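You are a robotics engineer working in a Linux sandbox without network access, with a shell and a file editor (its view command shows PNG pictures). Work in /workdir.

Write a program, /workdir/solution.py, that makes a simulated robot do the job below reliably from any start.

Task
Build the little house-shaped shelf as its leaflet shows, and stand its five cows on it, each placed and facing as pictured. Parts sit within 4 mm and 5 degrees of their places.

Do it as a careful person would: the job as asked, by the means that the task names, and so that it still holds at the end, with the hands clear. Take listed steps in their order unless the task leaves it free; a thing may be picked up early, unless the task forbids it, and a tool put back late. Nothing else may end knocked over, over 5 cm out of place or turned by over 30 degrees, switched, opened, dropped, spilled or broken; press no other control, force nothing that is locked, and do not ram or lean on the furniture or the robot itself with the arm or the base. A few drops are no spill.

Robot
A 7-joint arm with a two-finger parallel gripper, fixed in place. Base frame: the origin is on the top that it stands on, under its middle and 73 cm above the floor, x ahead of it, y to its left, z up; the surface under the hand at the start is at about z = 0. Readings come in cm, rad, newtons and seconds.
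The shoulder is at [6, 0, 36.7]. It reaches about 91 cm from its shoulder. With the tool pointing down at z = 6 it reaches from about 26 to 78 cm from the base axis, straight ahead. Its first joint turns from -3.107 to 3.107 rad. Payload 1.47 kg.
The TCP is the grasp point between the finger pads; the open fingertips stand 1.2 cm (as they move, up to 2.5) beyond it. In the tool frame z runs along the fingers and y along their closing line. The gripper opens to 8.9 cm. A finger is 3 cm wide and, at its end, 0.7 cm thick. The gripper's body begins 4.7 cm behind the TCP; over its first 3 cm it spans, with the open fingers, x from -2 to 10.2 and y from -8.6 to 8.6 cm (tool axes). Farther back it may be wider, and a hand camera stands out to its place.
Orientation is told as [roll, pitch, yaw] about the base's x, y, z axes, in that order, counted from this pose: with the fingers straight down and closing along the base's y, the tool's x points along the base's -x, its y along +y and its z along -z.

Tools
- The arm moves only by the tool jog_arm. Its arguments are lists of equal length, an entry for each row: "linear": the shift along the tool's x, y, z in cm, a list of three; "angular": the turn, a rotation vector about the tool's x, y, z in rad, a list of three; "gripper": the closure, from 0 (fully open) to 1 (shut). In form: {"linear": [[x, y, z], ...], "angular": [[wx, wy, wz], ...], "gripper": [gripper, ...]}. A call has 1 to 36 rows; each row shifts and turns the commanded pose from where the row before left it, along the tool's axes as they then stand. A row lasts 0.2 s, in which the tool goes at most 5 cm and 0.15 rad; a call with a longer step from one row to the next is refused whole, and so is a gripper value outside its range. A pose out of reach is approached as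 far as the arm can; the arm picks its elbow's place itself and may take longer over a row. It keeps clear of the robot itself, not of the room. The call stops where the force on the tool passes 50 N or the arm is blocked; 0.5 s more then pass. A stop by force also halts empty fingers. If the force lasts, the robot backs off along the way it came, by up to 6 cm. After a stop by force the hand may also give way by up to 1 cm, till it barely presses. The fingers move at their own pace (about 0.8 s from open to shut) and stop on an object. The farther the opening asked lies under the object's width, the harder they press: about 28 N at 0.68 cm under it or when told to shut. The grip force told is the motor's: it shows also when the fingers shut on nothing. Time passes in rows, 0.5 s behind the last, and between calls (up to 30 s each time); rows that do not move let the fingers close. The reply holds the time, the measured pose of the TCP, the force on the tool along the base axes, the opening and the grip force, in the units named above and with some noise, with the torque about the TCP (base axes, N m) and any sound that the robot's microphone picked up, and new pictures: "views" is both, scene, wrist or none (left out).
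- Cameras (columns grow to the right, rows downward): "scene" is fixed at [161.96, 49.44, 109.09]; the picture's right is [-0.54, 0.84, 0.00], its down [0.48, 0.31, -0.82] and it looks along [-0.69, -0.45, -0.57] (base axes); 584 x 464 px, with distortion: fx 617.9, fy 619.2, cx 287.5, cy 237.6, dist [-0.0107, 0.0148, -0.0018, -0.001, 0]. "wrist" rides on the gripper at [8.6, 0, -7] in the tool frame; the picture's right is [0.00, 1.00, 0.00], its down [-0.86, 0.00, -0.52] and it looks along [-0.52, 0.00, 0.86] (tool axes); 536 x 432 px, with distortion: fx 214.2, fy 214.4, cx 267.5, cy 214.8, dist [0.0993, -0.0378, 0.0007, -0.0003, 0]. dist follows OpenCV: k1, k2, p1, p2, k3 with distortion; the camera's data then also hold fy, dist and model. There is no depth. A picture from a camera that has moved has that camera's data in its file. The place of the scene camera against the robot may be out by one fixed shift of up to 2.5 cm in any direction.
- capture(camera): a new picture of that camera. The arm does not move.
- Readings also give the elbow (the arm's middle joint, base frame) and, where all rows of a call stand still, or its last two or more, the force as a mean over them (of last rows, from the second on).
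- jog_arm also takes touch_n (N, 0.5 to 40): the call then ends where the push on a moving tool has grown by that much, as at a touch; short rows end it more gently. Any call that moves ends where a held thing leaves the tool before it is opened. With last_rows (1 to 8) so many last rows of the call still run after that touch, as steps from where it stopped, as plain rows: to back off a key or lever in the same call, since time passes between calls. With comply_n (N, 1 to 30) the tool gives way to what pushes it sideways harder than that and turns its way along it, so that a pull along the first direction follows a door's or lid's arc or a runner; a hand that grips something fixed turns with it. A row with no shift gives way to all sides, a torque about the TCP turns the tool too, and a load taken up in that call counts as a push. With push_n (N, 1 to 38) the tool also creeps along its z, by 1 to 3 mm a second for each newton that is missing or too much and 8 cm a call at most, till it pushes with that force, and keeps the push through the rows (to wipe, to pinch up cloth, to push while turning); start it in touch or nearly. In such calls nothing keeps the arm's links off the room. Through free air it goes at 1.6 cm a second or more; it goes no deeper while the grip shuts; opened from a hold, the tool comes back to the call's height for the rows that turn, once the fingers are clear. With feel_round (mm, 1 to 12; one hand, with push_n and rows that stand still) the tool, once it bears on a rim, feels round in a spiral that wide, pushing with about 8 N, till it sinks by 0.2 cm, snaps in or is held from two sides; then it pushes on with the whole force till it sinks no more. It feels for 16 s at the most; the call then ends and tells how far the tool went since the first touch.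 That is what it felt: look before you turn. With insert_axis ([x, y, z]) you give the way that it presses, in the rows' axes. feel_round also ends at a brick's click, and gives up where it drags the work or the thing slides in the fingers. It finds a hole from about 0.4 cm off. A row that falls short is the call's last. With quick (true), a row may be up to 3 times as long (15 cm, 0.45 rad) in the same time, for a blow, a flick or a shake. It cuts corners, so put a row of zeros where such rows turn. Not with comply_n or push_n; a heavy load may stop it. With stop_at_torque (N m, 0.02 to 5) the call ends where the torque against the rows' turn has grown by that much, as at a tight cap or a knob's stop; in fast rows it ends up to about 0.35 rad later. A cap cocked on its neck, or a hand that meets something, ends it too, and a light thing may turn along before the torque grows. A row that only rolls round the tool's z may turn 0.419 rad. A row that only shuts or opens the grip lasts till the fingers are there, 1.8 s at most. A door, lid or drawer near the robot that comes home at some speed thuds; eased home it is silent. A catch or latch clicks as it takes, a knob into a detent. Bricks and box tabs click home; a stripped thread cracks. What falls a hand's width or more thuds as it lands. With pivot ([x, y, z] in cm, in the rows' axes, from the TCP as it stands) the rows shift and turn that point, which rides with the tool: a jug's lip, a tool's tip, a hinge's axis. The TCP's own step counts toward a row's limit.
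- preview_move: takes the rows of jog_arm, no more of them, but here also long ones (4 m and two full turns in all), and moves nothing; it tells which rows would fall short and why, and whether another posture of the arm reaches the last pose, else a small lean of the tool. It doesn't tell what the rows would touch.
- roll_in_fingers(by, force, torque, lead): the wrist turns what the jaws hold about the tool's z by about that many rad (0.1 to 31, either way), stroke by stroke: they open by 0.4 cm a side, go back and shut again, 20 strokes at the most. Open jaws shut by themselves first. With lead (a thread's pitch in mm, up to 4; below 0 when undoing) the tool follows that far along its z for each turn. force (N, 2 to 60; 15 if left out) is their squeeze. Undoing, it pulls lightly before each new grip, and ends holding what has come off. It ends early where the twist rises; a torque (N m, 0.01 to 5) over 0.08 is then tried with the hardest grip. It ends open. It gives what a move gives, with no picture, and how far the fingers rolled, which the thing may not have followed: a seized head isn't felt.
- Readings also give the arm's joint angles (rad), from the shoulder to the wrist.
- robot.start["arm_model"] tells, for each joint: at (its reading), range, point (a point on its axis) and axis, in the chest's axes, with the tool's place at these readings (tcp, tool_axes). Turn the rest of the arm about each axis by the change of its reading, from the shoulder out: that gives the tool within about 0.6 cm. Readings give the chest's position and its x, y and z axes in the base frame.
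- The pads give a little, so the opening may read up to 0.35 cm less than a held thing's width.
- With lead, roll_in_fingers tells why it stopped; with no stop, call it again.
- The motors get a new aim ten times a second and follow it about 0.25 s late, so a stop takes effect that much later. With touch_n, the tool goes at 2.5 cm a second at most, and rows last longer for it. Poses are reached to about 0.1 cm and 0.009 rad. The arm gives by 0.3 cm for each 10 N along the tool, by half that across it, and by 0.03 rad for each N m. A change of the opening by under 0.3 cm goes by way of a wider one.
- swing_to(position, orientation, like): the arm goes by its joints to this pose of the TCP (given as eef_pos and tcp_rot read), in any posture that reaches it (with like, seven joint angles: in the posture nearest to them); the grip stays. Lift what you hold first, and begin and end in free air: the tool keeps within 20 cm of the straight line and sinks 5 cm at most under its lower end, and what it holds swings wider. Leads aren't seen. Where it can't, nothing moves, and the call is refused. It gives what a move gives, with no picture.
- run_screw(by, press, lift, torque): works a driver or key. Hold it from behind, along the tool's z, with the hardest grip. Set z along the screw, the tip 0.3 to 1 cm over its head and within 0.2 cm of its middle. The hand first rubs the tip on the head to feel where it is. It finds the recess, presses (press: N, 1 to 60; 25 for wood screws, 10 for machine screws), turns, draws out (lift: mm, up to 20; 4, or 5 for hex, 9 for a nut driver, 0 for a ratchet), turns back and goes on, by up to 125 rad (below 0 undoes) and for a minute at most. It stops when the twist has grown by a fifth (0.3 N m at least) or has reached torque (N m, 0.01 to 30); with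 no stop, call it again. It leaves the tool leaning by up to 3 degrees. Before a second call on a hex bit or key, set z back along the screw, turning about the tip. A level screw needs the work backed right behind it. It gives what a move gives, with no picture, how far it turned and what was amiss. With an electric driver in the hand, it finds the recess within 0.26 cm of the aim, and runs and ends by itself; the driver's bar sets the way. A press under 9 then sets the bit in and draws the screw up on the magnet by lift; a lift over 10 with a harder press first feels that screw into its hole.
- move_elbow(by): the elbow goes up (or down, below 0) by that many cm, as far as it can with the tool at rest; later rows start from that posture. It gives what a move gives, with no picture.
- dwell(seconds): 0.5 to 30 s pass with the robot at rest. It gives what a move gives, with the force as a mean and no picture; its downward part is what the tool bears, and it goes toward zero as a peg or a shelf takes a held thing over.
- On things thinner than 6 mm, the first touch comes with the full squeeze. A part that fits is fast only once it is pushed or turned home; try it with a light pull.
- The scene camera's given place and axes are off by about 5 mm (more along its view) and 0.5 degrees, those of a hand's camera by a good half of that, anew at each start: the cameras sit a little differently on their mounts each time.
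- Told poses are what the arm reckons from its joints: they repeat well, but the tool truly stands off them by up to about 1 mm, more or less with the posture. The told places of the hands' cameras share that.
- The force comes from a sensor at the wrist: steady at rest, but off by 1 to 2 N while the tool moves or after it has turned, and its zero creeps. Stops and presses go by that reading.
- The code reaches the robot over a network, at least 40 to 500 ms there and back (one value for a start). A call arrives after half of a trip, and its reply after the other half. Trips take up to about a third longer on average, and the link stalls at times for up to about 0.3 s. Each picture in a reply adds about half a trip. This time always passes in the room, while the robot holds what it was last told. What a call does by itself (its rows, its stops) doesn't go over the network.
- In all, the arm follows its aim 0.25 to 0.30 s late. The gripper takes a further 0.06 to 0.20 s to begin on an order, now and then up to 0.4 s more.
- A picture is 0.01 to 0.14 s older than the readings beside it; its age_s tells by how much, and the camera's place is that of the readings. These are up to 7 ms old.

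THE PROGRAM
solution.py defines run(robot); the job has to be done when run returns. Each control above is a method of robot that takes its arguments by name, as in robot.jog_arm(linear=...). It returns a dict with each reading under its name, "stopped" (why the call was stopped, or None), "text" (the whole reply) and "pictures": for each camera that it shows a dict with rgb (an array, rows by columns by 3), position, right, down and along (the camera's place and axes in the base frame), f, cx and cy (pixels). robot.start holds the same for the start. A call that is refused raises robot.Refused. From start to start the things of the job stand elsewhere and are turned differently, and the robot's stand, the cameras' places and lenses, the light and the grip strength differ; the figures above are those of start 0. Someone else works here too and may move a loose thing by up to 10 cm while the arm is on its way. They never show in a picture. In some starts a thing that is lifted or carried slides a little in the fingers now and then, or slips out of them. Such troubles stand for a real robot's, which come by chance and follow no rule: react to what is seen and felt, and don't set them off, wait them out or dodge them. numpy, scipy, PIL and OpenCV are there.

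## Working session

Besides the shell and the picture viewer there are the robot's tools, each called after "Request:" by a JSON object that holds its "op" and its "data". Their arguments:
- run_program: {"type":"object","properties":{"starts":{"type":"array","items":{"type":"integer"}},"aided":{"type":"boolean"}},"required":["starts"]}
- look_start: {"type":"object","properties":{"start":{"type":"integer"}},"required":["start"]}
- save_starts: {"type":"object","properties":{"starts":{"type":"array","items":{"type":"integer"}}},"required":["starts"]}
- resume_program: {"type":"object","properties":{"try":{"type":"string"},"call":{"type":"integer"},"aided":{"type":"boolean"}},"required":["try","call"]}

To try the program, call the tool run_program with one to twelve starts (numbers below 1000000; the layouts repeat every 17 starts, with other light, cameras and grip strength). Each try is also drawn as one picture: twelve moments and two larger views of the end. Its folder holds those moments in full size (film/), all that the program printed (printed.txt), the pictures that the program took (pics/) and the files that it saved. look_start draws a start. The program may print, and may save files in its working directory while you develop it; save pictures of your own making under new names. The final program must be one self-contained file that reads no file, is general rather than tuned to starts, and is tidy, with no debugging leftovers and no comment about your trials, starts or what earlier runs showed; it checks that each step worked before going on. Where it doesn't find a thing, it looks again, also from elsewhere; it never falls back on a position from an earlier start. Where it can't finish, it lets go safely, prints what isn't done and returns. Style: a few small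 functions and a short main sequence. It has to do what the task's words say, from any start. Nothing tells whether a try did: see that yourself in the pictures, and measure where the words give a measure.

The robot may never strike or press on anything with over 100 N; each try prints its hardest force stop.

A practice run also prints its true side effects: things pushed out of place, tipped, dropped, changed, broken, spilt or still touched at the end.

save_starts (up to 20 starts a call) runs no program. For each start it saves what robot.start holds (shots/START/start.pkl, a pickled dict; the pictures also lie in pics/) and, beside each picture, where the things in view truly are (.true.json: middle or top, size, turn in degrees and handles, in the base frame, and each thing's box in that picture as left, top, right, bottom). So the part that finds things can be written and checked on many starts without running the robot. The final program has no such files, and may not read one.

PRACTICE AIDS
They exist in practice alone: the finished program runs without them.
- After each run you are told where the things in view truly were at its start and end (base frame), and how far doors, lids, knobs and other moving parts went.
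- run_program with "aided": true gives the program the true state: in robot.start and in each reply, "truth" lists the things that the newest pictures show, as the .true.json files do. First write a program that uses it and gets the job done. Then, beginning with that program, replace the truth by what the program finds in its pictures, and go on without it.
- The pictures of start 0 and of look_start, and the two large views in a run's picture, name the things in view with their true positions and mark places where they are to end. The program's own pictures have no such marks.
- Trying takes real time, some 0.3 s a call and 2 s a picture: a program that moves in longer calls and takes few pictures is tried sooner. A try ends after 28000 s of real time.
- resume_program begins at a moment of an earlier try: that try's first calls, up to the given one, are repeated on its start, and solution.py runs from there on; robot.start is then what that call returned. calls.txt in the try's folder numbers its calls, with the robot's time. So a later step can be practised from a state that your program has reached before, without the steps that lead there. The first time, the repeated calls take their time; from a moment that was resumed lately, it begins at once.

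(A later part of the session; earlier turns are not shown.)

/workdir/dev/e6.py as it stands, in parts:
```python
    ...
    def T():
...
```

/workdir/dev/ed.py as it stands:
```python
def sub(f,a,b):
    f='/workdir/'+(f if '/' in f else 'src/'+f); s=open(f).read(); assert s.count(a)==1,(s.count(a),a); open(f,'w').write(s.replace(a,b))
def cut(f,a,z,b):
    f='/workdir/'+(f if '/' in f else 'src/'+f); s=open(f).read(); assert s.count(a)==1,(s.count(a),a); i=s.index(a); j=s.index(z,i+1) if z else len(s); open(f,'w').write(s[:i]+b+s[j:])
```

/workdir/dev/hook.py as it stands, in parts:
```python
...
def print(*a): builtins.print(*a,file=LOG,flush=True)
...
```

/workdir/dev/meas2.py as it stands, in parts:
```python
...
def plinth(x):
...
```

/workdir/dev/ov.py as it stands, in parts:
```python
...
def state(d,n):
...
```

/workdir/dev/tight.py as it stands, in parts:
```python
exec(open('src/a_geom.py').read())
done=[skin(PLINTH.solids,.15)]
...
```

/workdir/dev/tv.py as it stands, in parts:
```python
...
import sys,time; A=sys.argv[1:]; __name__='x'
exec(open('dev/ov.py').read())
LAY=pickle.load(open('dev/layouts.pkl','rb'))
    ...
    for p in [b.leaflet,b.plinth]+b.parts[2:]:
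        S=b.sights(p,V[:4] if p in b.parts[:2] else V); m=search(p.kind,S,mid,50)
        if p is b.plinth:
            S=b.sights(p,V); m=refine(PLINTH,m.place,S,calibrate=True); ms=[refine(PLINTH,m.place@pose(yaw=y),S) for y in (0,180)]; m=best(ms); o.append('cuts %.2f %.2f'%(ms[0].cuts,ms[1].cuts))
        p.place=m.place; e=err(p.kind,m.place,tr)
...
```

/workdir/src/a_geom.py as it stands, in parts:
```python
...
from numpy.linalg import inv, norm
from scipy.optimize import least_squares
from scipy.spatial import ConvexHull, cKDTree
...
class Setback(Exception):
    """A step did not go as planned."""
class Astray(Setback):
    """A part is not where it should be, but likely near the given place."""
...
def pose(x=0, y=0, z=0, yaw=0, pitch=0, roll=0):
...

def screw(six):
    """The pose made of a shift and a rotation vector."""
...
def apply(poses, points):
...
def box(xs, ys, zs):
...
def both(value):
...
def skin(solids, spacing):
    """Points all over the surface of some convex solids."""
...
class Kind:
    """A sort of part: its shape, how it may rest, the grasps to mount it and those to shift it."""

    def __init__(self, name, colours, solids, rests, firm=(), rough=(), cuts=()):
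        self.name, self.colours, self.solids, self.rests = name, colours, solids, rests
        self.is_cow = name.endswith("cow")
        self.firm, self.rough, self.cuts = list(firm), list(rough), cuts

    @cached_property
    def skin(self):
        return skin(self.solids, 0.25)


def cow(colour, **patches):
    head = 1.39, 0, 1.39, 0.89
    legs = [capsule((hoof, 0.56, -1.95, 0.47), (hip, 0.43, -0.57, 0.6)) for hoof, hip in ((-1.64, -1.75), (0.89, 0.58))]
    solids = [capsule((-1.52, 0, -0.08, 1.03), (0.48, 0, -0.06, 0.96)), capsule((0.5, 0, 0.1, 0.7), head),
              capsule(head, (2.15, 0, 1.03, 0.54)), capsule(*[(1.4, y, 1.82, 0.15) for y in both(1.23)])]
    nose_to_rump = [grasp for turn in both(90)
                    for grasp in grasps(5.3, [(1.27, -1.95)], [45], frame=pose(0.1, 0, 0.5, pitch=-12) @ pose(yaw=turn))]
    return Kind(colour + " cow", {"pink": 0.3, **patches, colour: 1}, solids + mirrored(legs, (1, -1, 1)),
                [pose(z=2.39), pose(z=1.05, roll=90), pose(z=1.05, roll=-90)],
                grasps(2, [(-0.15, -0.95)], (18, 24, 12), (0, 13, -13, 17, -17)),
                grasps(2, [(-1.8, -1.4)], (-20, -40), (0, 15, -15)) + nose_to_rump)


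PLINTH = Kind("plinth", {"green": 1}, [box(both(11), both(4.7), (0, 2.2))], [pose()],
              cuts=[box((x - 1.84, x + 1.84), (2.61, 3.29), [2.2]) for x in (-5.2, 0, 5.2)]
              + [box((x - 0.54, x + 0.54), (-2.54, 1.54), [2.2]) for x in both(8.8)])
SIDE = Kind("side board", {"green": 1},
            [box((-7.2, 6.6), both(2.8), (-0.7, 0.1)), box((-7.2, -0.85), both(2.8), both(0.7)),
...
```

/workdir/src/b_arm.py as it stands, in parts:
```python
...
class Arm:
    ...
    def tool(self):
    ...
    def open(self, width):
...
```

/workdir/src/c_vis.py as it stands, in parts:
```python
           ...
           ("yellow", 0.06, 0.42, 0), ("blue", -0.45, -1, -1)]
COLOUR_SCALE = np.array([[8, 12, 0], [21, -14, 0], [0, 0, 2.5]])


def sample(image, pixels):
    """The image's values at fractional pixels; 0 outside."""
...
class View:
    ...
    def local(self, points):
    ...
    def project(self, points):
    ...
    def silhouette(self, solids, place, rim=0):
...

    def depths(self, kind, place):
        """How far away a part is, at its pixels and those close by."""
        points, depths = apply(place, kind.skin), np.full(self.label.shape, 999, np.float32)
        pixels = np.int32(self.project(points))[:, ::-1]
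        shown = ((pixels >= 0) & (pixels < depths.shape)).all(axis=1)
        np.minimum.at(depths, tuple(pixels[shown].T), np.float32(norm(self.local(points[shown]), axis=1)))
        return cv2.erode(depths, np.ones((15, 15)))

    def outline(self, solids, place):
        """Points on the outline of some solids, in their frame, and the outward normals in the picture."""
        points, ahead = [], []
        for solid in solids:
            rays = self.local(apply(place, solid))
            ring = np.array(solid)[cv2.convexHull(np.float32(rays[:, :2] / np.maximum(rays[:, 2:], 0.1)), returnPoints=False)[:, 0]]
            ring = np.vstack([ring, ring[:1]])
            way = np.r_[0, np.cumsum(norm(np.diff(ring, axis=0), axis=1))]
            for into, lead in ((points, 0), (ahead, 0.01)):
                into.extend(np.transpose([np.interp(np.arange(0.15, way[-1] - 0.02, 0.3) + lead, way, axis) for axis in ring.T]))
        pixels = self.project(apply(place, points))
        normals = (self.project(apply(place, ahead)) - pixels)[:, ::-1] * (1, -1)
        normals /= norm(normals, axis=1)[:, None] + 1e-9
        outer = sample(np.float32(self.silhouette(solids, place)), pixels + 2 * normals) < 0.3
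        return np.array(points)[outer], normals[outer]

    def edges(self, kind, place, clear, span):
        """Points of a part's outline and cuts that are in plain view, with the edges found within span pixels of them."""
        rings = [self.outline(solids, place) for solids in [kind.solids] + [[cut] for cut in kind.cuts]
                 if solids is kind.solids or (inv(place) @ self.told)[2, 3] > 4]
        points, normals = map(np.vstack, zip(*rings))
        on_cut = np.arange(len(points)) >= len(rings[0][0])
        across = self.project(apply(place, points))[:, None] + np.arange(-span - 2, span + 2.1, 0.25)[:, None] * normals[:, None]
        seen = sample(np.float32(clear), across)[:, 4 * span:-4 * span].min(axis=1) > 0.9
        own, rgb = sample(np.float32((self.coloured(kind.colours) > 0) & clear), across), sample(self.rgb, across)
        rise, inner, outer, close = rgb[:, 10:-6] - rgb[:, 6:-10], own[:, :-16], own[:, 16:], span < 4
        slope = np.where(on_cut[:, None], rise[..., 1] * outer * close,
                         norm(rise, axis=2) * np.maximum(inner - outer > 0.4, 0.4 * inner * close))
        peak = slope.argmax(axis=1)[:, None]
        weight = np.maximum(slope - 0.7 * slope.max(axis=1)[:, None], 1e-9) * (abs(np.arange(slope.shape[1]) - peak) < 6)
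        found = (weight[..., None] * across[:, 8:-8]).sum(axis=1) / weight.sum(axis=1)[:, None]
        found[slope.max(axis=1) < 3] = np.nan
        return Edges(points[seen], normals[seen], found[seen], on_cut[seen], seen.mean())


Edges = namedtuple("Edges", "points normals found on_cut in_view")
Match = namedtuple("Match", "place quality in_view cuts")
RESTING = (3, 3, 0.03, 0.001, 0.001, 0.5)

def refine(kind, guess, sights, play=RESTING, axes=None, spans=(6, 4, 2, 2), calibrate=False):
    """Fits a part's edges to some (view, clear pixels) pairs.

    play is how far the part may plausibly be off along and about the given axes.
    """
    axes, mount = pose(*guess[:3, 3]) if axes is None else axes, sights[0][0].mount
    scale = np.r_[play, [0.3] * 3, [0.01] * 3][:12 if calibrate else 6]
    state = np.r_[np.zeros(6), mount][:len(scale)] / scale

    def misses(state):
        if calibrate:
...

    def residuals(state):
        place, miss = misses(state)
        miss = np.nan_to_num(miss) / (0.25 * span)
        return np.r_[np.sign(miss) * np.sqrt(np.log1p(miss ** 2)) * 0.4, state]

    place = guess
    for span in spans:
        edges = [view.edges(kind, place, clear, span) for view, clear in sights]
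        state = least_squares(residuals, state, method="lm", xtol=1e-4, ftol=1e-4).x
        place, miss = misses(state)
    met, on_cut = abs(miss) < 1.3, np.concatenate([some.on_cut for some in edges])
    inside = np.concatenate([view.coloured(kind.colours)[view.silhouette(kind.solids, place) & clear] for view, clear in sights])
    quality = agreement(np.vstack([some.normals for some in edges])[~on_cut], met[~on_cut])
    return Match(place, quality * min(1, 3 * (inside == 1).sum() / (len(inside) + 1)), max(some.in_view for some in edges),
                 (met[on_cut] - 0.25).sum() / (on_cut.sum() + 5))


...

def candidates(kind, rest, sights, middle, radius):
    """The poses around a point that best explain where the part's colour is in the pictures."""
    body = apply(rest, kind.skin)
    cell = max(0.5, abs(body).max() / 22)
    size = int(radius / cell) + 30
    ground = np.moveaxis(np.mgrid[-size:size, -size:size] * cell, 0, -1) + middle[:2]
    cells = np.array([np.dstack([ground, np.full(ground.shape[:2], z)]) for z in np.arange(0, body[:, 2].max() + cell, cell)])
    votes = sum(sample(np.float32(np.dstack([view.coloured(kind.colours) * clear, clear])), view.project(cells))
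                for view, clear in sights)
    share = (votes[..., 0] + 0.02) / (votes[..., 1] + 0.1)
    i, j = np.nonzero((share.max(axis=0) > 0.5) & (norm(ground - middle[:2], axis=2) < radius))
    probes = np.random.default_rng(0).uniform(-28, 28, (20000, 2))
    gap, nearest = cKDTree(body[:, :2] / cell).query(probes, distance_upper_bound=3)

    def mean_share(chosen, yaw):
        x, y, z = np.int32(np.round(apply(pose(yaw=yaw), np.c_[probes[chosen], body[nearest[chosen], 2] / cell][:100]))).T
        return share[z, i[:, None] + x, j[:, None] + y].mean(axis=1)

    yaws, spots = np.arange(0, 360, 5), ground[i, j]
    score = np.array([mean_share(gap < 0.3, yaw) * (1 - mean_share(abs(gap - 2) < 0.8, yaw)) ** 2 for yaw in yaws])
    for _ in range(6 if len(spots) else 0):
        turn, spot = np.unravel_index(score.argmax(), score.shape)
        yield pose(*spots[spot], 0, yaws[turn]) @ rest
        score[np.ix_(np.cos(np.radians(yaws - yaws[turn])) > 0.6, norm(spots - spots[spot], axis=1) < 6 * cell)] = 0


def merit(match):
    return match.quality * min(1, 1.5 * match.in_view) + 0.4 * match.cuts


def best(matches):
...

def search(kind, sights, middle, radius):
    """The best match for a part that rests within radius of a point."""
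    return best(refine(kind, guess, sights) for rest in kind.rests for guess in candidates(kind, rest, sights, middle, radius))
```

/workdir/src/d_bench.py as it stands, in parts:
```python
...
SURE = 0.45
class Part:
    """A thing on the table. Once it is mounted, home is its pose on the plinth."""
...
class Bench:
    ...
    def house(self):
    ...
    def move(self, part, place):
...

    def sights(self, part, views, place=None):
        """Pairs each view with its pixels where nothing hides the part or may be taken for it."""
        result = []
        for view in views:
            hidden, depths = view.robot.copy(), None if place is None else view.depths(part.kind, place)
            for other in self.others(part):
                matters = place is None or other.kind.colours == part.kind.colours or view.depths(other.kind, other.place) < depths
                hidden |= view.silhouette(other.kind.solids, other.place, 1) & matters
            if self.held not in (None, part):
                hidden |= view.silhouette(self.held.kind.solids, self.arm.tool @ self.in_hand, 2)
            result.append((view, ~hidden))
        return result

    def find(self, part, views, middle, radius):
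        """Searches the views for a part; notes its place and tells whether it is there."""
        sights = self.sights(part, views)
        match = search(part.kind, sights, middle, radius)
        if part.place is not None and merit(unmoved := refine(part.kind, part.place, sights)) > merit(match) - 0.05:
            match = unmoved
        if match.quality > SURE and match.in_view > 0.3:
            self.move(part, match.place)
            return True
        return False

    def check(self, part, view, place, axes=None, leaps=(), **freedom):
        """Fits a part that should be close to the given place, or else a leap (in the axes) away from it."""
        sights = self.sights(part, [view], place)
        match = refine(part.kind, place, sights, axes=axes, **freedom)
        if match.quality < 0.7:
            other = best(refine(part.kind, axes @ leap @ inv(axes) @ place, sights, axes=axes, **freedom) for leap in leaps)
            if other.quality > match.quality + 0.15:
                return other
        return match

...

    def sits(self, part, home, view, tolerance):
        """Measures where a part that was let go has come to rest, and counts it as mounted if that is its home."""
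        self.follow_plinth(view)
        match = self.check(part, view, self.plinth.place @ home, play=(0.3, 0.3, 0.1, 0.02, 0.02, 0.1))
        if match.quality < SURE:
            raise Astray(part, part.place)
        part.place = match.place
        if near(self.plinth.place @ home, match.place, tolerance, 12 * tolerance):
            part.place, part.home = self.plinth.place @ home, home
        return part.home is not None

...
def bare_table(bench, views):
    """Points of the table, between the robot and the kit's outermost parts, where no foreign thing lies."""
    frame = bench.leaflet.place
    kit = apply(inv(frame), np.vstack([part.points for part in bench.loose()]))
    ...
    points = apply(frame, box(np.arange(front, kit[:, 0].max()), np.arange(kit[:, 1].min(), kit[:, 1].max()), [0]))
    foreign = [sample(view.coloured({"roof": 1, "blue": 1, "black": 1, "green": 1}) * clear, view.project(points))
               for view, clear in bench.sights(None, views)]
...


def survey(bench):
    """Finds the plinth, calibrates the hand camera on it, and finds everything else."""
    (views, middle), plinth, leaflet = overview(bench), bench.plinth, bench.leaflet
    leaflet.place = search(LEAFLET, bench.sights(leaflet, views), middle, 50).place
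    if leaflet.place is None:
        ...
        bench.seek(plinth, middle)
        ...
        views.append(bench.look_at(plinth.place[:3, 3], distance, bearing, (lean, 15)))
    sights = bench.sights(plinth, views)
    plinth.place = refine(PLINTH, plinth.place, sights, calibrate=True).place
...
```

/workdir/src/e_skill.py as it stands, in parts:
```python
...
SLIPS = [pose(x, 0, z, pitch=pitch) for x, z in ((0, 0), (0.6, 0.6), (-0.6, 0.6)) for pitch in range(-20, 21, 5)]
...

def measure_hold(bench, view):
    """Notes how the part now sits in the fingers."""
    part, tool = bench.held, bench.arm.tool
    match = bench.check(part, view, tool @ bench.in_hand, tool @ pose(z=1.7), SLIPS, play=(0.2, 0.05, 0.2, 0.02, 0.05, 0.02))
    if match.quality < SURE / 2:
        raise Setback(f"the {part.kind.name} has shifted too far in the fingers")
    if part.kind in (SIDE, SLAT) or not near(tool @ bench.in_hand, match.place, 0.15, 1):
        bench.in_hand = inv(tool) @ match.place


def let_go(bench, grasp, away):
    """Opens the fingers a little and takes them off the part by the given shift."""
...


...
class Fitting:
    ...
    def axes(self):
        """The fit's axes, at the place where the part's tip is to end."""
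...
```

View /workdir/v/a.png

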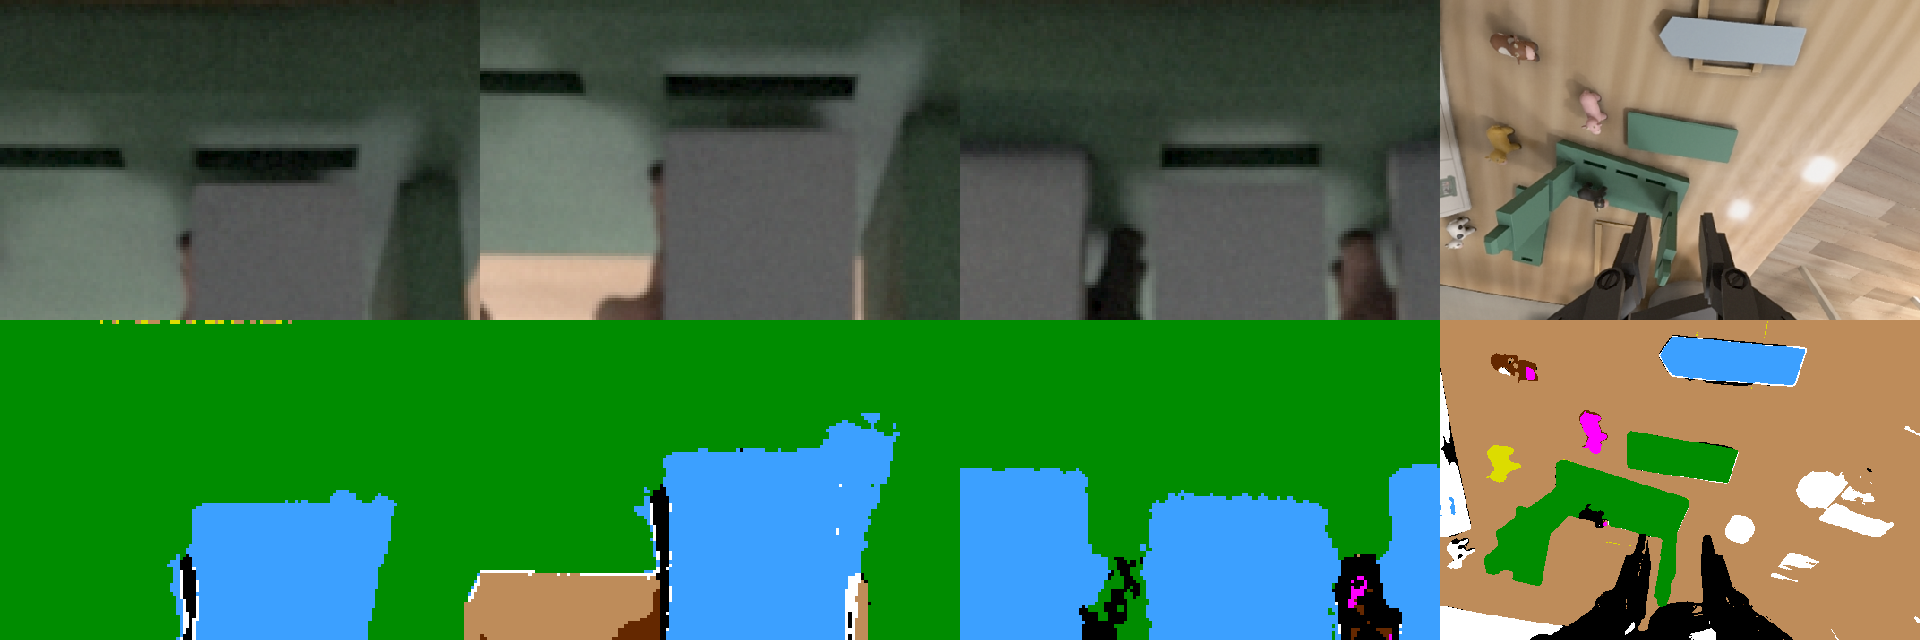

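```bash
cd /workdir; cat > dev/p.py <<'EOF'
from ed import *
sub('a_geom.py','''        return skin(self.solids, 0.25)
''','''        return skin(self.solids, 0.25)

    @cached_property
    def probes(self):
        return np.random.default_rng(0).choice(self.skin, 120, replace=False)

    @cached_property
    def faces(self):
        return [ConvexHull(solid).equations for solid in self.solids]
''')
cut('c_vis.py','    def depths(','    def outline(','''    @cached_property
    def rays(self):
        lens = np.array([[self.picture["f"], 0, self.picture["cx"]], [0, self.picture["fy"], self.picture["cy"]], [0, 0, 1]])
        pixels = np.float32(np.dstack(np.indices(self.label.shape)[::-1]))
        rays = cv2.undistortPoints(pixels.reshape(-1, 1, 2), lens, np.array(self.picture["dist"], float))
        return np.dstack([rays.reshape(pixels.shape), np.ones(self.label.shape)])

    def depths(self, kind, place):
        """How far ahead a part is at each pixel."""
        depths = np.full(self.label.shape, FAR, np.float32)
        for solid, faces in zip(kind.solids, kind.faces):
            mask, faces = self.silhouette([solid], place, 1), faces @ inv(place) @ self.told @ screw(self.mount)
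            depths[mask] = np.minimum(depths[mask], (faces[:, 3] / np.maximum(-self.rays[mask] @ faces[:, :3].T, 0.01)).max(axis=1))
        return depths

    def tally(self, kind, points, limit):
        """For each point: how much it shows of a part's colour, and whether it is in sight."""
        pixels = self.project(points)
        seen = sample(limit, pixels) > np.maximum(self.local(points)[..., 2] - 0.3, 1)
        return np.array([sample(self.coloured(kind.colours), pixels) * seen, seen])

''')
sub('c_vis.py','COLOUR_SCALE = np.array([[8, 12, 0], [21, -14, 0], [0, 0, 2.5]])\n','COLOUR_SCALE = np.array([[8, 12, 0], [21, -14, 0], [0, 0, 2.5]])\nFAR = 200\n')
cut('c_vis.py','    def edges(','        rise, inner','''    def edges(self, kind, place, limit, span):
        """Points of a part's outline and cuts that are in plain view, with the edges found within span pixels of them."""
        rings = [self.outline(solids, place) for solids in [kind.solids] + [[cut] for cut in kind.cuts]
                 if solids is kind.solids or (inv(place) @ self.told)[2, 3] > 4]
        points, normals = map(np.vstack, zip(*rings))
        on_cut = np.arange(len(points)) >= len(rings[0][0])
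        across = self.project(apply(place, points))[:, None] + np.arange(-span - 2, span + 2.1, 0.25)[:, None] * normals[:, None]
        clear = sample(limit, across) > np.maximum(self.local(apply(place, points))[:, 2:] - 0.6, 1)
        seen = clear[:, 4 * span:-4 * span].all(axis=1)
        own, rgb = sample(np.float32(self.coloured(kind.colours) > 0), across) * clear, sample(self.rgb, across)
''')
sub('c_vis.py','''    """Fits a part's edges to some (view, clear pixels) pairs.
''','''    """Fits a part's edges to some sights: pairs of a view and how far it sees at each pixel.
''')
sub('c_vis.py','view.edges(kind, place, clear, span) for view, clear in sights','view.edges(kind, place, limit, span) for view, limit in sights')
cut('c_vis.py','    inside = np.concatenate','    quality = agree','''    coloured, seen = sum(view.tally(kind, apply(place, kind.probes), limit).sum(axis=1) for view, limit in sights)
''')
sub('c_vis.py','min(1, 3 * (inside == 1).sum() / (len(inside) + 1))','min(1, 2 * coloured / (seen + 1))')
cut('c_vis.py','def candidates(','    body = apply(rest','''def colour_share(kind, points, sights):
    """For each point, the share of the sights in which it has the part's colour."""
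    coloured, seen = sum(view.tally(kind, points, limit) for view, limit in sights)
    return (coloured + 0.06) / (seen + 0.3)


def resting_guesses(kind, rest, sights, middle, radius):
    """The poses on the table around a point that best explain where the part's colour is in the pictures."""
''')
cut('c_vis.py','    votes = sum(','    i, j = np.nonzero','    share = colour_share(kind, cells, sights)\n')
sub('c_vis.py','def merit(','''def free_guesses(kind, sights, middle, radius):
    """Poses at any height and tilt in which the part fills the space that has its colour, found by random climbing."""
    random, cell, size = np.random.default_rng(0), 0.4, norm(kind.probes, axis=1).mean()
    corner, n = np.r_[middle[:2] - radius, -2 * cell], int(2 * radius / cell)
    share = colour_share(kind, np.moveaxis(np.mgrid[:n, :n, :72], 0, -1) * cell + corner, sights) ** 3
    share[..., :2] = 0
    fields = [gaussian_filter(share, blur) - 0.7 * gaussian_filter(share, 6) for blur in (2, 0.7)]
    odds = np.maximum(fields[0], 1e-3).ravel() ** 3
    shifts = np.transpose(np.unravel_index(random.choice(odds.size, 400, p=odds / odds.sum()), share.shape)) * cell
    turns, body = Rotation.random(400, random).as_matrix(), kind.probes - kind.probes.mean(axis=0)
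    for field, strides in zip(fields, (np.linspace(0.4 * size, 0.4, 50), np.linspace(0.5, 0.1, 70))):
        scores = np.full(400, -1.0)
        for stride in strides:
            new_shifts = shifts + random.normal(0, stride / 2, (400, 3))
            new_turns = turns @ Rotation.from_rotvec(random.normal(0, stride / 2, (400, 3)) / (body.var(axis=0).sum() - body.var(axis=0)) ** 0.5).as_matrix()
            new_scores = map_coordinates(field, (new_turns @ body.T + new_shifts[..., None]).swapaxes(0, 1) / cell, order=1).mean(axis=1)
            better = new_scores > scores
            shifts[better], turns[better], scores[better] = new_shifts[better], new_turns[better], new_scores[better]
    for _ in range(10):
        i = scores.argmax()
        yield screw([*shifts[i] + corner, *Rotation.from_matrix(turns[i]).as_rotvec()]) @ pose(*-kind.probes.mean(axis=0))
        scores[(norm(shifts - shifts[i], axis=1) < 2) & (norm(turns - turns[i], axis=(1, 2)) < 0.8)] = -1


def merit(''')
sub('c_vis.py','for guess in candidates(','for guess in resting_guesses(')
sub('c_vis.py','RESTING = (3, 3, 0.03, 0.001, 0.001, 0.5)','RESTING, FREE = (3, 3, 0.03, 0.001, 0.001, 0.5), (1, 1, 1, 0.3, 0.3, 0.3)')
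open('/workdir/src/c_vis.py','a').write('''def search_freely(kind, sights, middle, radius):
    """The best match for a part that may lie on other things or lean on them."""
    return best(refine(kind, guess, sights, FREE) for guess in free_guesses(kind, sights, middle, radius))


''')
sub('a_geom.py','from scipy.optimize','from scipy.ndimage import gaussian_filter, map_coordinates\nfrom scipy.optimize')
cut('d_bench.py','    def sights(','    def find(','''    def sights(self, views, *parts):
        """Pairs each view with how far it sees past the other parts. It sees nothing where they have the same colour."""
        result = []
        for view in views:
            limit = np.float32(~view.robot) * FAR
            for other in set(self.parts) - set(parts):
                if other.place is not None:
                    depths = view.depths(other.kind, self.arm.tool @ self.in_hand if other is self.held else other.place)
                    limit = np.minimum(limit, depths * (depths == FAR) if other.kind.colours == parts[0].kind.colours else depths)
            result.append((view, limit))
        return result

''')
sub('d_bench.py','self.sights(part, views)','self.sights(views, part)')
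sub('d_bench.py','self.sights(part, [view], place)','self.sights([view], part)')
sub('d_bench.py','bench.sights(leaflet, views)','bench.sights(views, leaflet)')
sub('d_bench.py','bench.sights(plinth, views)','bench.sights(views, plinth)')
cut('d_bench.py','    foreign = [','\n\ndef survey','''    foreign = Kind("foreign thing", {"roof": 1, "blue": 1, "black": 1, "green": 1}, [], [])
    return points[colour_share(foreign, points, bench.sights(views, Part(foreign))) < 0.5, :2]
''')
sub('dev/tv.py','b.sights(p,V[:4] if p in b.parts[:2] else V)','b.sights(V[:4] if p in b.parts[:2] else V,p)')
sub('dev/tv.py','b.sights(p,V)','b.sights(V,p)')
EOF
cd dev && python p.py && cd .. 
cat > dev/tf.py <<'EOF'
# tf.py dir:n,n,n:part ...  free search test
import sys,time; A=sys.argv[1:]; __name__='x'
exec(open('dev/ov.py').read()); ims=[]
for a in A:
    d,ns,i=a.split(':'); d='runs/'+d.replace('s','_start'); V=[]
    for n in ns.split(','):
        b,r=state(d,n); b.arm.rows=lambda *a,**k:None; V.append(b.view())
        if len(V)==1: mid=apply(b.arm.tool,[(0,0,15)])[0]
    p=b.parts[int(i)]; S=b.sights(V,p); t0=time.time(); m=search_freely(p.kind,S,mid,22); t1=time.time(); m2=search(p.kind,S,mid,22)
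    f=lambda m:'q%.2f v%.2f %s tilt %.0f yaw %.0f'%(m.quality,m.in_view,m.place[:3,3].round(1),np.degrees(np.arccos(m.place[2,2])),np.degrees(np.arctan2(m.place[1,0],m.place[0,0]))) if m.place is not None else None
    print(a,'%.0fs'%(t1-t0),f(m),'| rest',f(m2),[(t['centre'],t['tilt'],t['yaw']) for t in r.get('truth',[]) if p.kind.name in t['name']])
    v=V[0]; pts,_=v.outline(p.kind.solids,m.place); u=v.project(apply(m.place,pts)); c=(u.min(0)+u.max(0))/2; s=250/np.ptp(u,axis=0).max()
    M=np.array([[s,0,175-s*c[0]],[0,s,175-s*c[1]]]); im=cv2.warpAffine(v.picture['rgb'][...,::-1].copy(),M,(350,350),flags=cv2.INTER_CUBIC)
    for q in u*s+M[:,2]: cv2.circle(im,tuple(np.int32(np.round(q))),1,(0,0,255),-1)
    ims.append(im)
cv2.imwrite('v/a.png',np.hstack(ims))
EOF
export OMP_NUM_THREADS=1; for d in 012_start1 012_start0 013_start2 013_start3 013_start7; do echo $d $(ls runs/$d/r*.pkl | tail -12 | sed 's/.*r\([0-9]*\).pkl/\1/'); done
python - <<'EOF'
__name__='x'
exec(open('dev/ov.py').read())
exec(open('src/e_skill.py').read())
for n in (204,249,283,391):
    b,r=state('runs/013_start8',n); b.arm.rows=lambda *a,**k:None; v=b.view(); T=b.arm.tool
    m=b.check(b.held,v,T@b.in_hand,T@pose(z=1.7),SLIPS,play=(.2,.05,.2,.02,.05,.02)); P=inv(b.plinth.place)@m.place
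    print(n,round(m.quality,2),apply(P,[(-8.8,0,0),(0,0,0)]).round(2).tolist())
EOF
```

```text
012_start1 126 131 136 140 142 144 146 148 150 152 156 160
012_start0 213 217 219 222 228 233 237 239 244 247 252 255
013_start2 042 051 058 062 068 072 075 080 084 093 098 106
013_start3 107 114 121 131 137 145 149 157 173 190 196 205
013_start7 049 053 059 063 072 079 083 090 094 103 110 120
204 0.69 [[-5.18, 2.94, 3.15], [-5.19, 2.91, 11.95]]
249 0.65 [[5.2, 2.18, 2.47], [5.23, 3.09, 11.22]]
283 0.81 [[5.13, 3.28, 3.42], [5.21, 2.46, 12.18]]
391 0.63 [[0.02, 3.27, 3.09], [-0.03, 2.98, 11.89]]
```

```bash
cd /workdir; cat > dev/edg.py <<'EOF'
# edg.py dir:n:part ... edges at the believed pose (red point, green found, blue none)
import sys; A=sys.argv[1:]; __name__='x'
exec(open('dev/ov.py').read()); ims=[]
for a in A:
    d,n,i=a.split(':'); b,r=state('runs/'+d.replace('s','_start'),n); p=b.parts[int(i)]; b.arm.rows=lambda *a,**k:None; v=b.view()
    pl=b.arm.tool@b.in_hand if p is b.held else p.place
    e=v.edges(p.kind,pl,b.sights([v],p)[0][1],4); u=v.project(apply(pl,e.points)); c=(u.min(0)+u.max(0))/2; S=520/np.ptp(u,axis=0).max()
    M=np.array([[S,0,200-S*c[0]],[0,S,300-S*c[1]]]); im=cv2.warpAffine(r['pictures']['wrist']['rgb'][...,::-1].copy(),M,(400,600),flags=cv2.INTER_CUBIC); im=np.uint8(255*(im/255)**.7)
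    for q,f in zip(u*S+M[:,2],e.found*S+M[:,2]):
        cv2.circle(im,tuple(np.int32(q)),2,(255,0,0) if np.isnan(f[0]) else (0,0,255),-1)
        if not np.isnan(f[0]): cv2.circle(im,tuple(np.int32(f)),1,(0,255,0),-1)
    ims.append(im)
cv2.imwrite('v/a.png',np.hstack(ims))
EOF
python dev/edg.py 013s8:204:7 013s8:249:9 013s8:283:9 013s8:391:8
```

```text
(no output)
```

View /workdir/v/a.png

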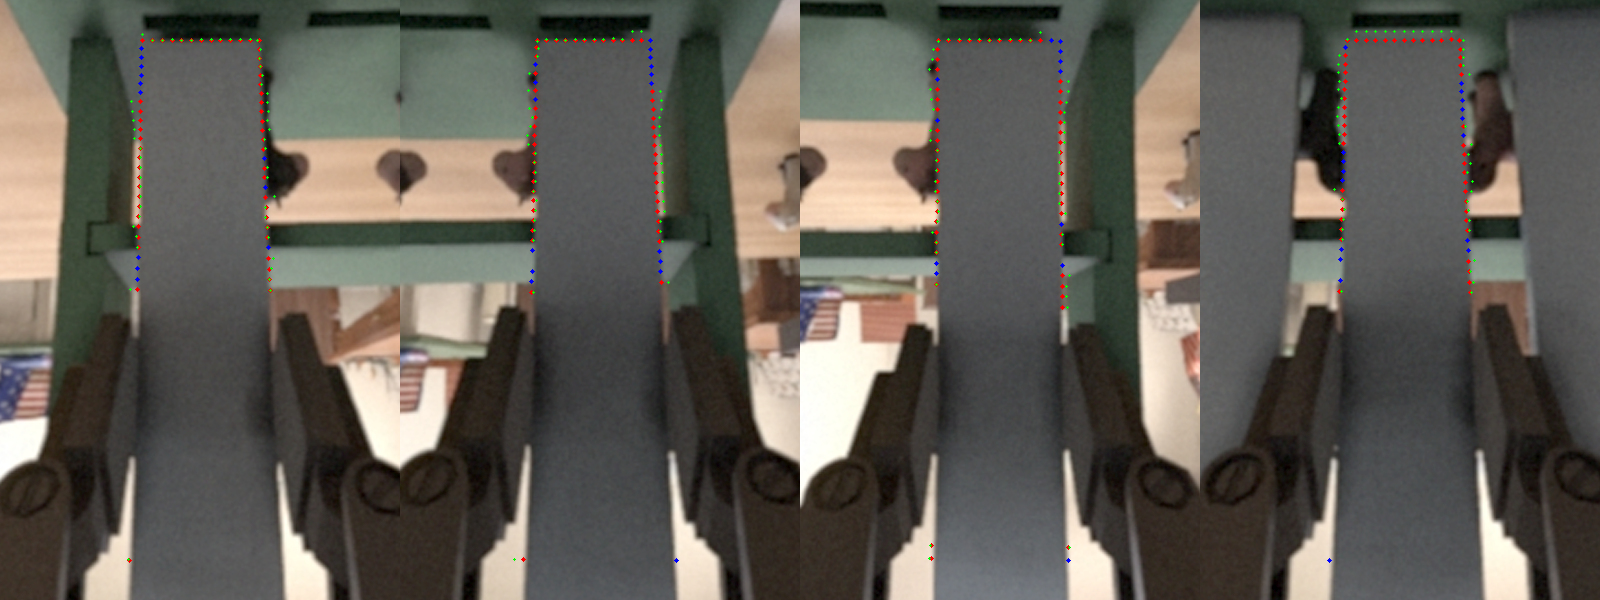

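```bash
cd /workdir; cat > dev/p.py <<'EOF'
from ed import *
cut('c_vis.py','        rise, inner, outer','        return Edges(','''        rise, inner, outer, close = rgb[:, 4:] - rgb[:, :-4], own[:, :-16], own[:, 16:], span < 4
        slope = np.where(on_cut[:, None], rise[..., 1], norm(rise, axis=2))
        slope, crest = slope[:, 6:-6], (slope == maximum_filter1d(slope, 7))[:, 6:-6]
        appeal = slope * crest * np.where(on_cut[:, None], outer * close, np.maximum(inner - outer > 0.4, 0.4 * inner * close))
        peak = appeal.argmax(axis=1)[:, None]
        weight = np.maximum(slope - 0.7 * np.take_along_axis(slope, peak, 1), 1e-9) * (abs(np.arange(slope.shape[1]) - peak) < 5)
        found = (weight[..., None] * across[:, 8:-8]).sum(axis=1) / weight.sum(axis=1)[:, None]
        found[appeal.max(axis=1) < 2] = np.nan
''')
sub('a_geom.py','gaussian_filter, map_coordinates','gaussian_filter, map_coordinates, maximum_filter1d')
cut('d_bench.py','    def check(','    def sits(','''    def check(self, part, views, place, play=RESTING):
        """Fits a part that should be close to the given place."""
        return refine(part.kind, place, self.sights(views, part), play)

    def follow_plinth(self, views):
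        """The house slides easily, so each picture of it updates its place."""
        plinth, frame = self.plinth, [part for part in self.house() if part.kind.colours == PLINTH.colours]
        solids = PLINTH.solids + [apply(part.home, solid) for part in frame for solid in part.kind.solids]
        match = track(Kind("house", PLINTH.colours, solids, [], cuts=PLINTH.cuts[min(len(frame), 2):]), plinth.place,
                      self.sights(views, plinth, *frame), (0.1, 0.1, 0.001, 0.001, 0.001, 0.01), plinth.place,
                      [pose(x, y) for x, y in product((-1.2, 0, 1.2), repeat=2)], (4, 2, 2))
        if match.quality > SURE:
            self.move(plinth, match.place)
        elif match.in_view > 0.15:
            raise Astray(plinth, plinth.place)

''')
sub('c_vis.py','def search(kind','''def track(kind, place, sights, play, axes, leaps, spans):
    """Fits a part where it was, unless it fits clearly better after one of the leaps, which are given in the axes."""
    match = refine(kind, place, sights, play, axes, spans)
    other = best(refine(kind, axes @ leap @ inv(axes) @ place, sights, play, axes) for leap in leaps if match.quality < 0.85)
    return other if other.quality > match.quality + 0.12 else match


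def search(kind''')
sub('a_geom.py','''              cuts=[box((x - 1.84, x + 1.84), (2.61, 3.29), [2.2]) for x in (-5.2, 0, 5.2)]
              + [box((x - 0.54, x + 0.54), (-2.54, 1.54), [2.2]) for x in both(8.8)])''','''              cuts=[box((x - 0.54, x + 0.54), (-2.54, 1.54), [2.2]) for x in both(8.8)]
              + [box((x - 1.84, x + 1.84), (2.61, 3.29), [2.2]) for x in (-5.2, 0, 5.2)])''')
cut('e_skill.py','def measure_hold(','def let_go','''def measure_hold(bench, view):
    """Notes how the part now sits in the fingers. It pivots between the pads far more readily than it slides."""
    part, tool = bench.held, bench.arm.tool
    match = track(part.kind, tool @ bench.in_hand, bench.sights([view], part), (0.02, 0.01, 0.02, 0.004, 0.03, 0.004),
                  tool @ pose(z=1.7), SLIPS, (2, 2))
    if match.quality < SURE / 2:
        raise Setback(f"the {part.kind.name} has shifted too far in the fingers")
    bench.in_hand = inv(tool) @ match.place


''')
EOF
cd dev && python p.py && cd .. ; cat > dev/th.py <<'EOF'
import sys; A=sys.argv[1:]; __name__='x'
exec(open('dev/ov.py').read()); exec(open('src/e_skill.py').read())
_t=track
def track(*a): 
    global M; M=_t(*a); return M
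for a in A:
  d,ns=a.split(':'); H=None
  for n in ns.split(','):
    b,r=state('runs/'+d.replace('s','_start'),n); b.arm.rows=lambda *a,**k:None; v=b.view()
    if H is not None: b.in_hand=H
    measure_hold(b,v); q=M.quality; H=b.in_hand; b.follow_plinth([v]); P=inv(b.plinth.place)@b.arm.tool@H
    tr=[t for t in r['truth'] if b.held.kind.name in t['name'] and t['centre'][2]>10]
    print(n,'q%.2f house q%.2f v%.2f'%(q,*M[1:3]),apply(P,[(-8.8,0,0),(0,0,0)]).round(2).tolist(),[(apply(inv(b.plinth.place),[t['centre']])[0].round(2).tolist(),t['tilt']) for t in tr])
EOF
python dev/th.py 013s8:200,204 013s8:245,249 013s8:279,283,290,297,304,311,315,320,327,334,341 013s8:387,391,398,405,412 012s2:81,85,89,95,99 013s8:574,577 013s8:622,625
python dev/tf.py 012s1:126,131,136:14 012s13:124,131,138:14 012s0:244,247,252,255:11 013s2:106:14 013s7:120:14
```

```text
200 q0.98 house q0.93 v0.46 [[-5.31, 3.81, 18.55], [-5.26, 3.96, 27.35]] [([-5.26, 3.98, 27.27], 0)]
204 q0.84 house q0.89 v0.70 [[-5.21, 3.0, 3.14], [-5.21, 3.0, 11.94]] [([-5.21, 3.03, 11.87], 1)]
245 q0.88 house q0.98 v0.43 [[5.25, 3.67, 18.6], [5.32, 3.88, 27.39]] [([5.29, 3.79, 27.27], 0)]
249 q0.70 house q0.83 v0.60 [[5.22, 3.04, 3.14], [5.23, 3.04, 11.94]] [([5.21, 2.95, 11.87], 1)]
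279 q0.92 house q0.98 v0.23 [[5.21, 3.6, 18.6], [5.24, 3.85, 27.39]] [([5.26, 3.69, 27.27], 0)]
283 q0.84 house q0.67 v0.57 [[5.21, 2.98, 3.23], [5.2, 3.05, 12.03]] [([5.22, 2.87, 11.97], 1)]
290 q0.87 house q0.77 v0.56 [[5.23, 2.61, 2.52], [5.17, 3.51, 11.27]] [([5.17, 3.38, 11.17], 4)]
297 q0.84 house q0.80 v0.57 [[5.21, 2.33, 2.45], [5.17, 3.22, 11.2]] [([5.11, 3.08, 11.07], 4)]
304 q0.90 house q0.88 v0.57 [[5.41, 2.51, 2.45], [5.3, 3.4, 11.2]] [([5.26, 3.22, 11.07], 5)]
311 q0.89 house q0.77 v0.56 [[5.12, 2.42, 2.38], [5.16, 3.16, 11.15]] [([5.1, 3.0, 11.07], 3)]
315 q0.87 house q0.77 v0.56 [[5.24, 2.4, 2.48], [5.22, 3.07, 11.26]] [([5.23, 2.9, 11.17], 3)]
320 q0.78 house q0.66 v0.57 [[5.3, 2.76, 2.57], [5.28, 3.22, 11.36]] [([5.31, 3.03, 11.27], 2)]
327 q0.91 house q0.64 v0.54 [[5.13, 3.02, 2.59], [5.1, 3.03, 11.39]] [([5.11, 2.91, 11.27], 2)]
334 q0.87 house q0.64 v0.57 [[5.16, 2.82, 2.58], [5.2, 2.96, 11.38]] [([5.15, 2.8, 11.27], 1)]
341 q0.82 house q0.70 v0.55 [[5.34, 2.95, 2.64], [5.32, 3.01, 11.44]] [([5.35, 2.89, 11.37], 1)]
387 q0.91 house q0.94 v0.34 [[-0.04, 3.79, 20.63], [-0.03, 4.01, 29.42]] [([-0.05, 3.92, 29.36], 0)]
391 q0.70 house q0.86 v0.48 [[-0.05, 3.04, 3.17], [-0.03, 2.95, 11.97]] [([-0.05, 2.94, 11.86], 1)]
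398 q0.91 house q0.79 v0.47 [[0.01, 2.71, 2.81], [0.06, 2.92, 11.6]] [([-0.01, 2.84, 11.57], 0)]
405 q0.91 house q0.81 v0.48 [[0.04, 2.71, 2.84], [0.09, 2.95, 11.64]] [([0.0, 2.87, 11.57], 0)]
412 q0.84 house q0.74 v0.47 [[-0.0, 2.71, 2.81], [0.11, 2.87, 11.61]] [([0.1, 2.78, 11.57], 0)]
81 q0.78 house q0.00 v0.04 [[9.56, -0.57, 16.15], [8.88, -0.52, 24.92]] [([9.02, -0.62, 24.83], 3)]
85 q0.79 house q0.99 v0.18 [[8.87, -0.38, 3.29], [8.66, -0.38, 12.08]] [([8.83, -0.39, 11.93], 1)]
89 q0.85 house q0.99 v0.17 [[8.9, -0.52, 2.69], [8.65, -0.43, 11.49]] [([8.8, -0.49, 11.34], 0)]
95 q0.93 house q0.97 v0.16 [[8.58, -0.58, 2.55], [8.89, -0.47, 11.34]] [([9.03, -0.54, 11.24], 4)]
99 q0.94 house q0.99 v0.16 [[8.76, -0.69, 2.72], [8.75, -0.54, 11.52]] [([8.89, -0.54, 11.34], 2)]
574 q0.85 house q0.85 v0.15 [[8.86, -0.45, 21.04], [0.06, -0.42, 21.02]] [([0.16, -0.33, 20.97], 0)]
577 q0.86 house q0.92 v0.12 [[8.85, -0.46, 19.75], [0.05, -0.49, 19.73]] [([0.18, -0.47, 19.67], 0)]
622 q0.91 house q0.00 v0.00 [[8.79, -0.44, 23.48], [-0.01, -0.46, 23.49]] [([0.08, -0.48, 29.07], 0)]
625 q0.96 house q0.00 v0.00 [[8.8, -0.45, 19.22], [-0.0, -0.47, 19.2]] [([0.08, -0.48, 24.87], 0)]
012s1:126,131,136:14 1s q0.76 v1.00 [ 39.8 -30.3   3.7] tilt 119 yaw 161 | rest q0.53 v0.82 [ 39.8 -30.8   2.4] tilt 0 yaw -0 [([39.8, -30.2, 3.5], 85, 158.0)]
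012s13:124,131,138:14 1s q0.63 v1.00 [43.1 -2.1  4.5] tilt 2 yaw -137 | rest q0.28 v0.87 [43.1 -2.7  2.4] tilt 0 yaw 41 [([43.2, -2.2, 4.6], 0, -134.0)]
012s0:244,247,252,255:11 2s q0.47 v0.39 [ 64.1 -61.9   7.4] tilt 59 yaw 177 | rest q0.00 v0.45 [ 27.5 -39.2   1. ] tilt 90 yaw 50 [([64.9, -67.8, 1.2], 89, 109.0)]
013s2:106:14 1s q0.74 v1.00 [ 32.5 -35.7   1.6] tilt 91 yaw 82 | rest q0.55 v1.00 [ 33.5 -35.1   1. ] tilt 90 yaw -130 [([33.4, -34.9, 1.3], 85, -6.0)]
013s7:120:14 1s q0.62 v0.92 [ 45.8 -44.7   3.3] tilt 39 yaw -140 | rest q0.70 v0.61 [ 46.2 -46.2   1.1] tilt 90 yaw -121 [([46.2, -46.3, 1.3], 91, -122.0)]
```

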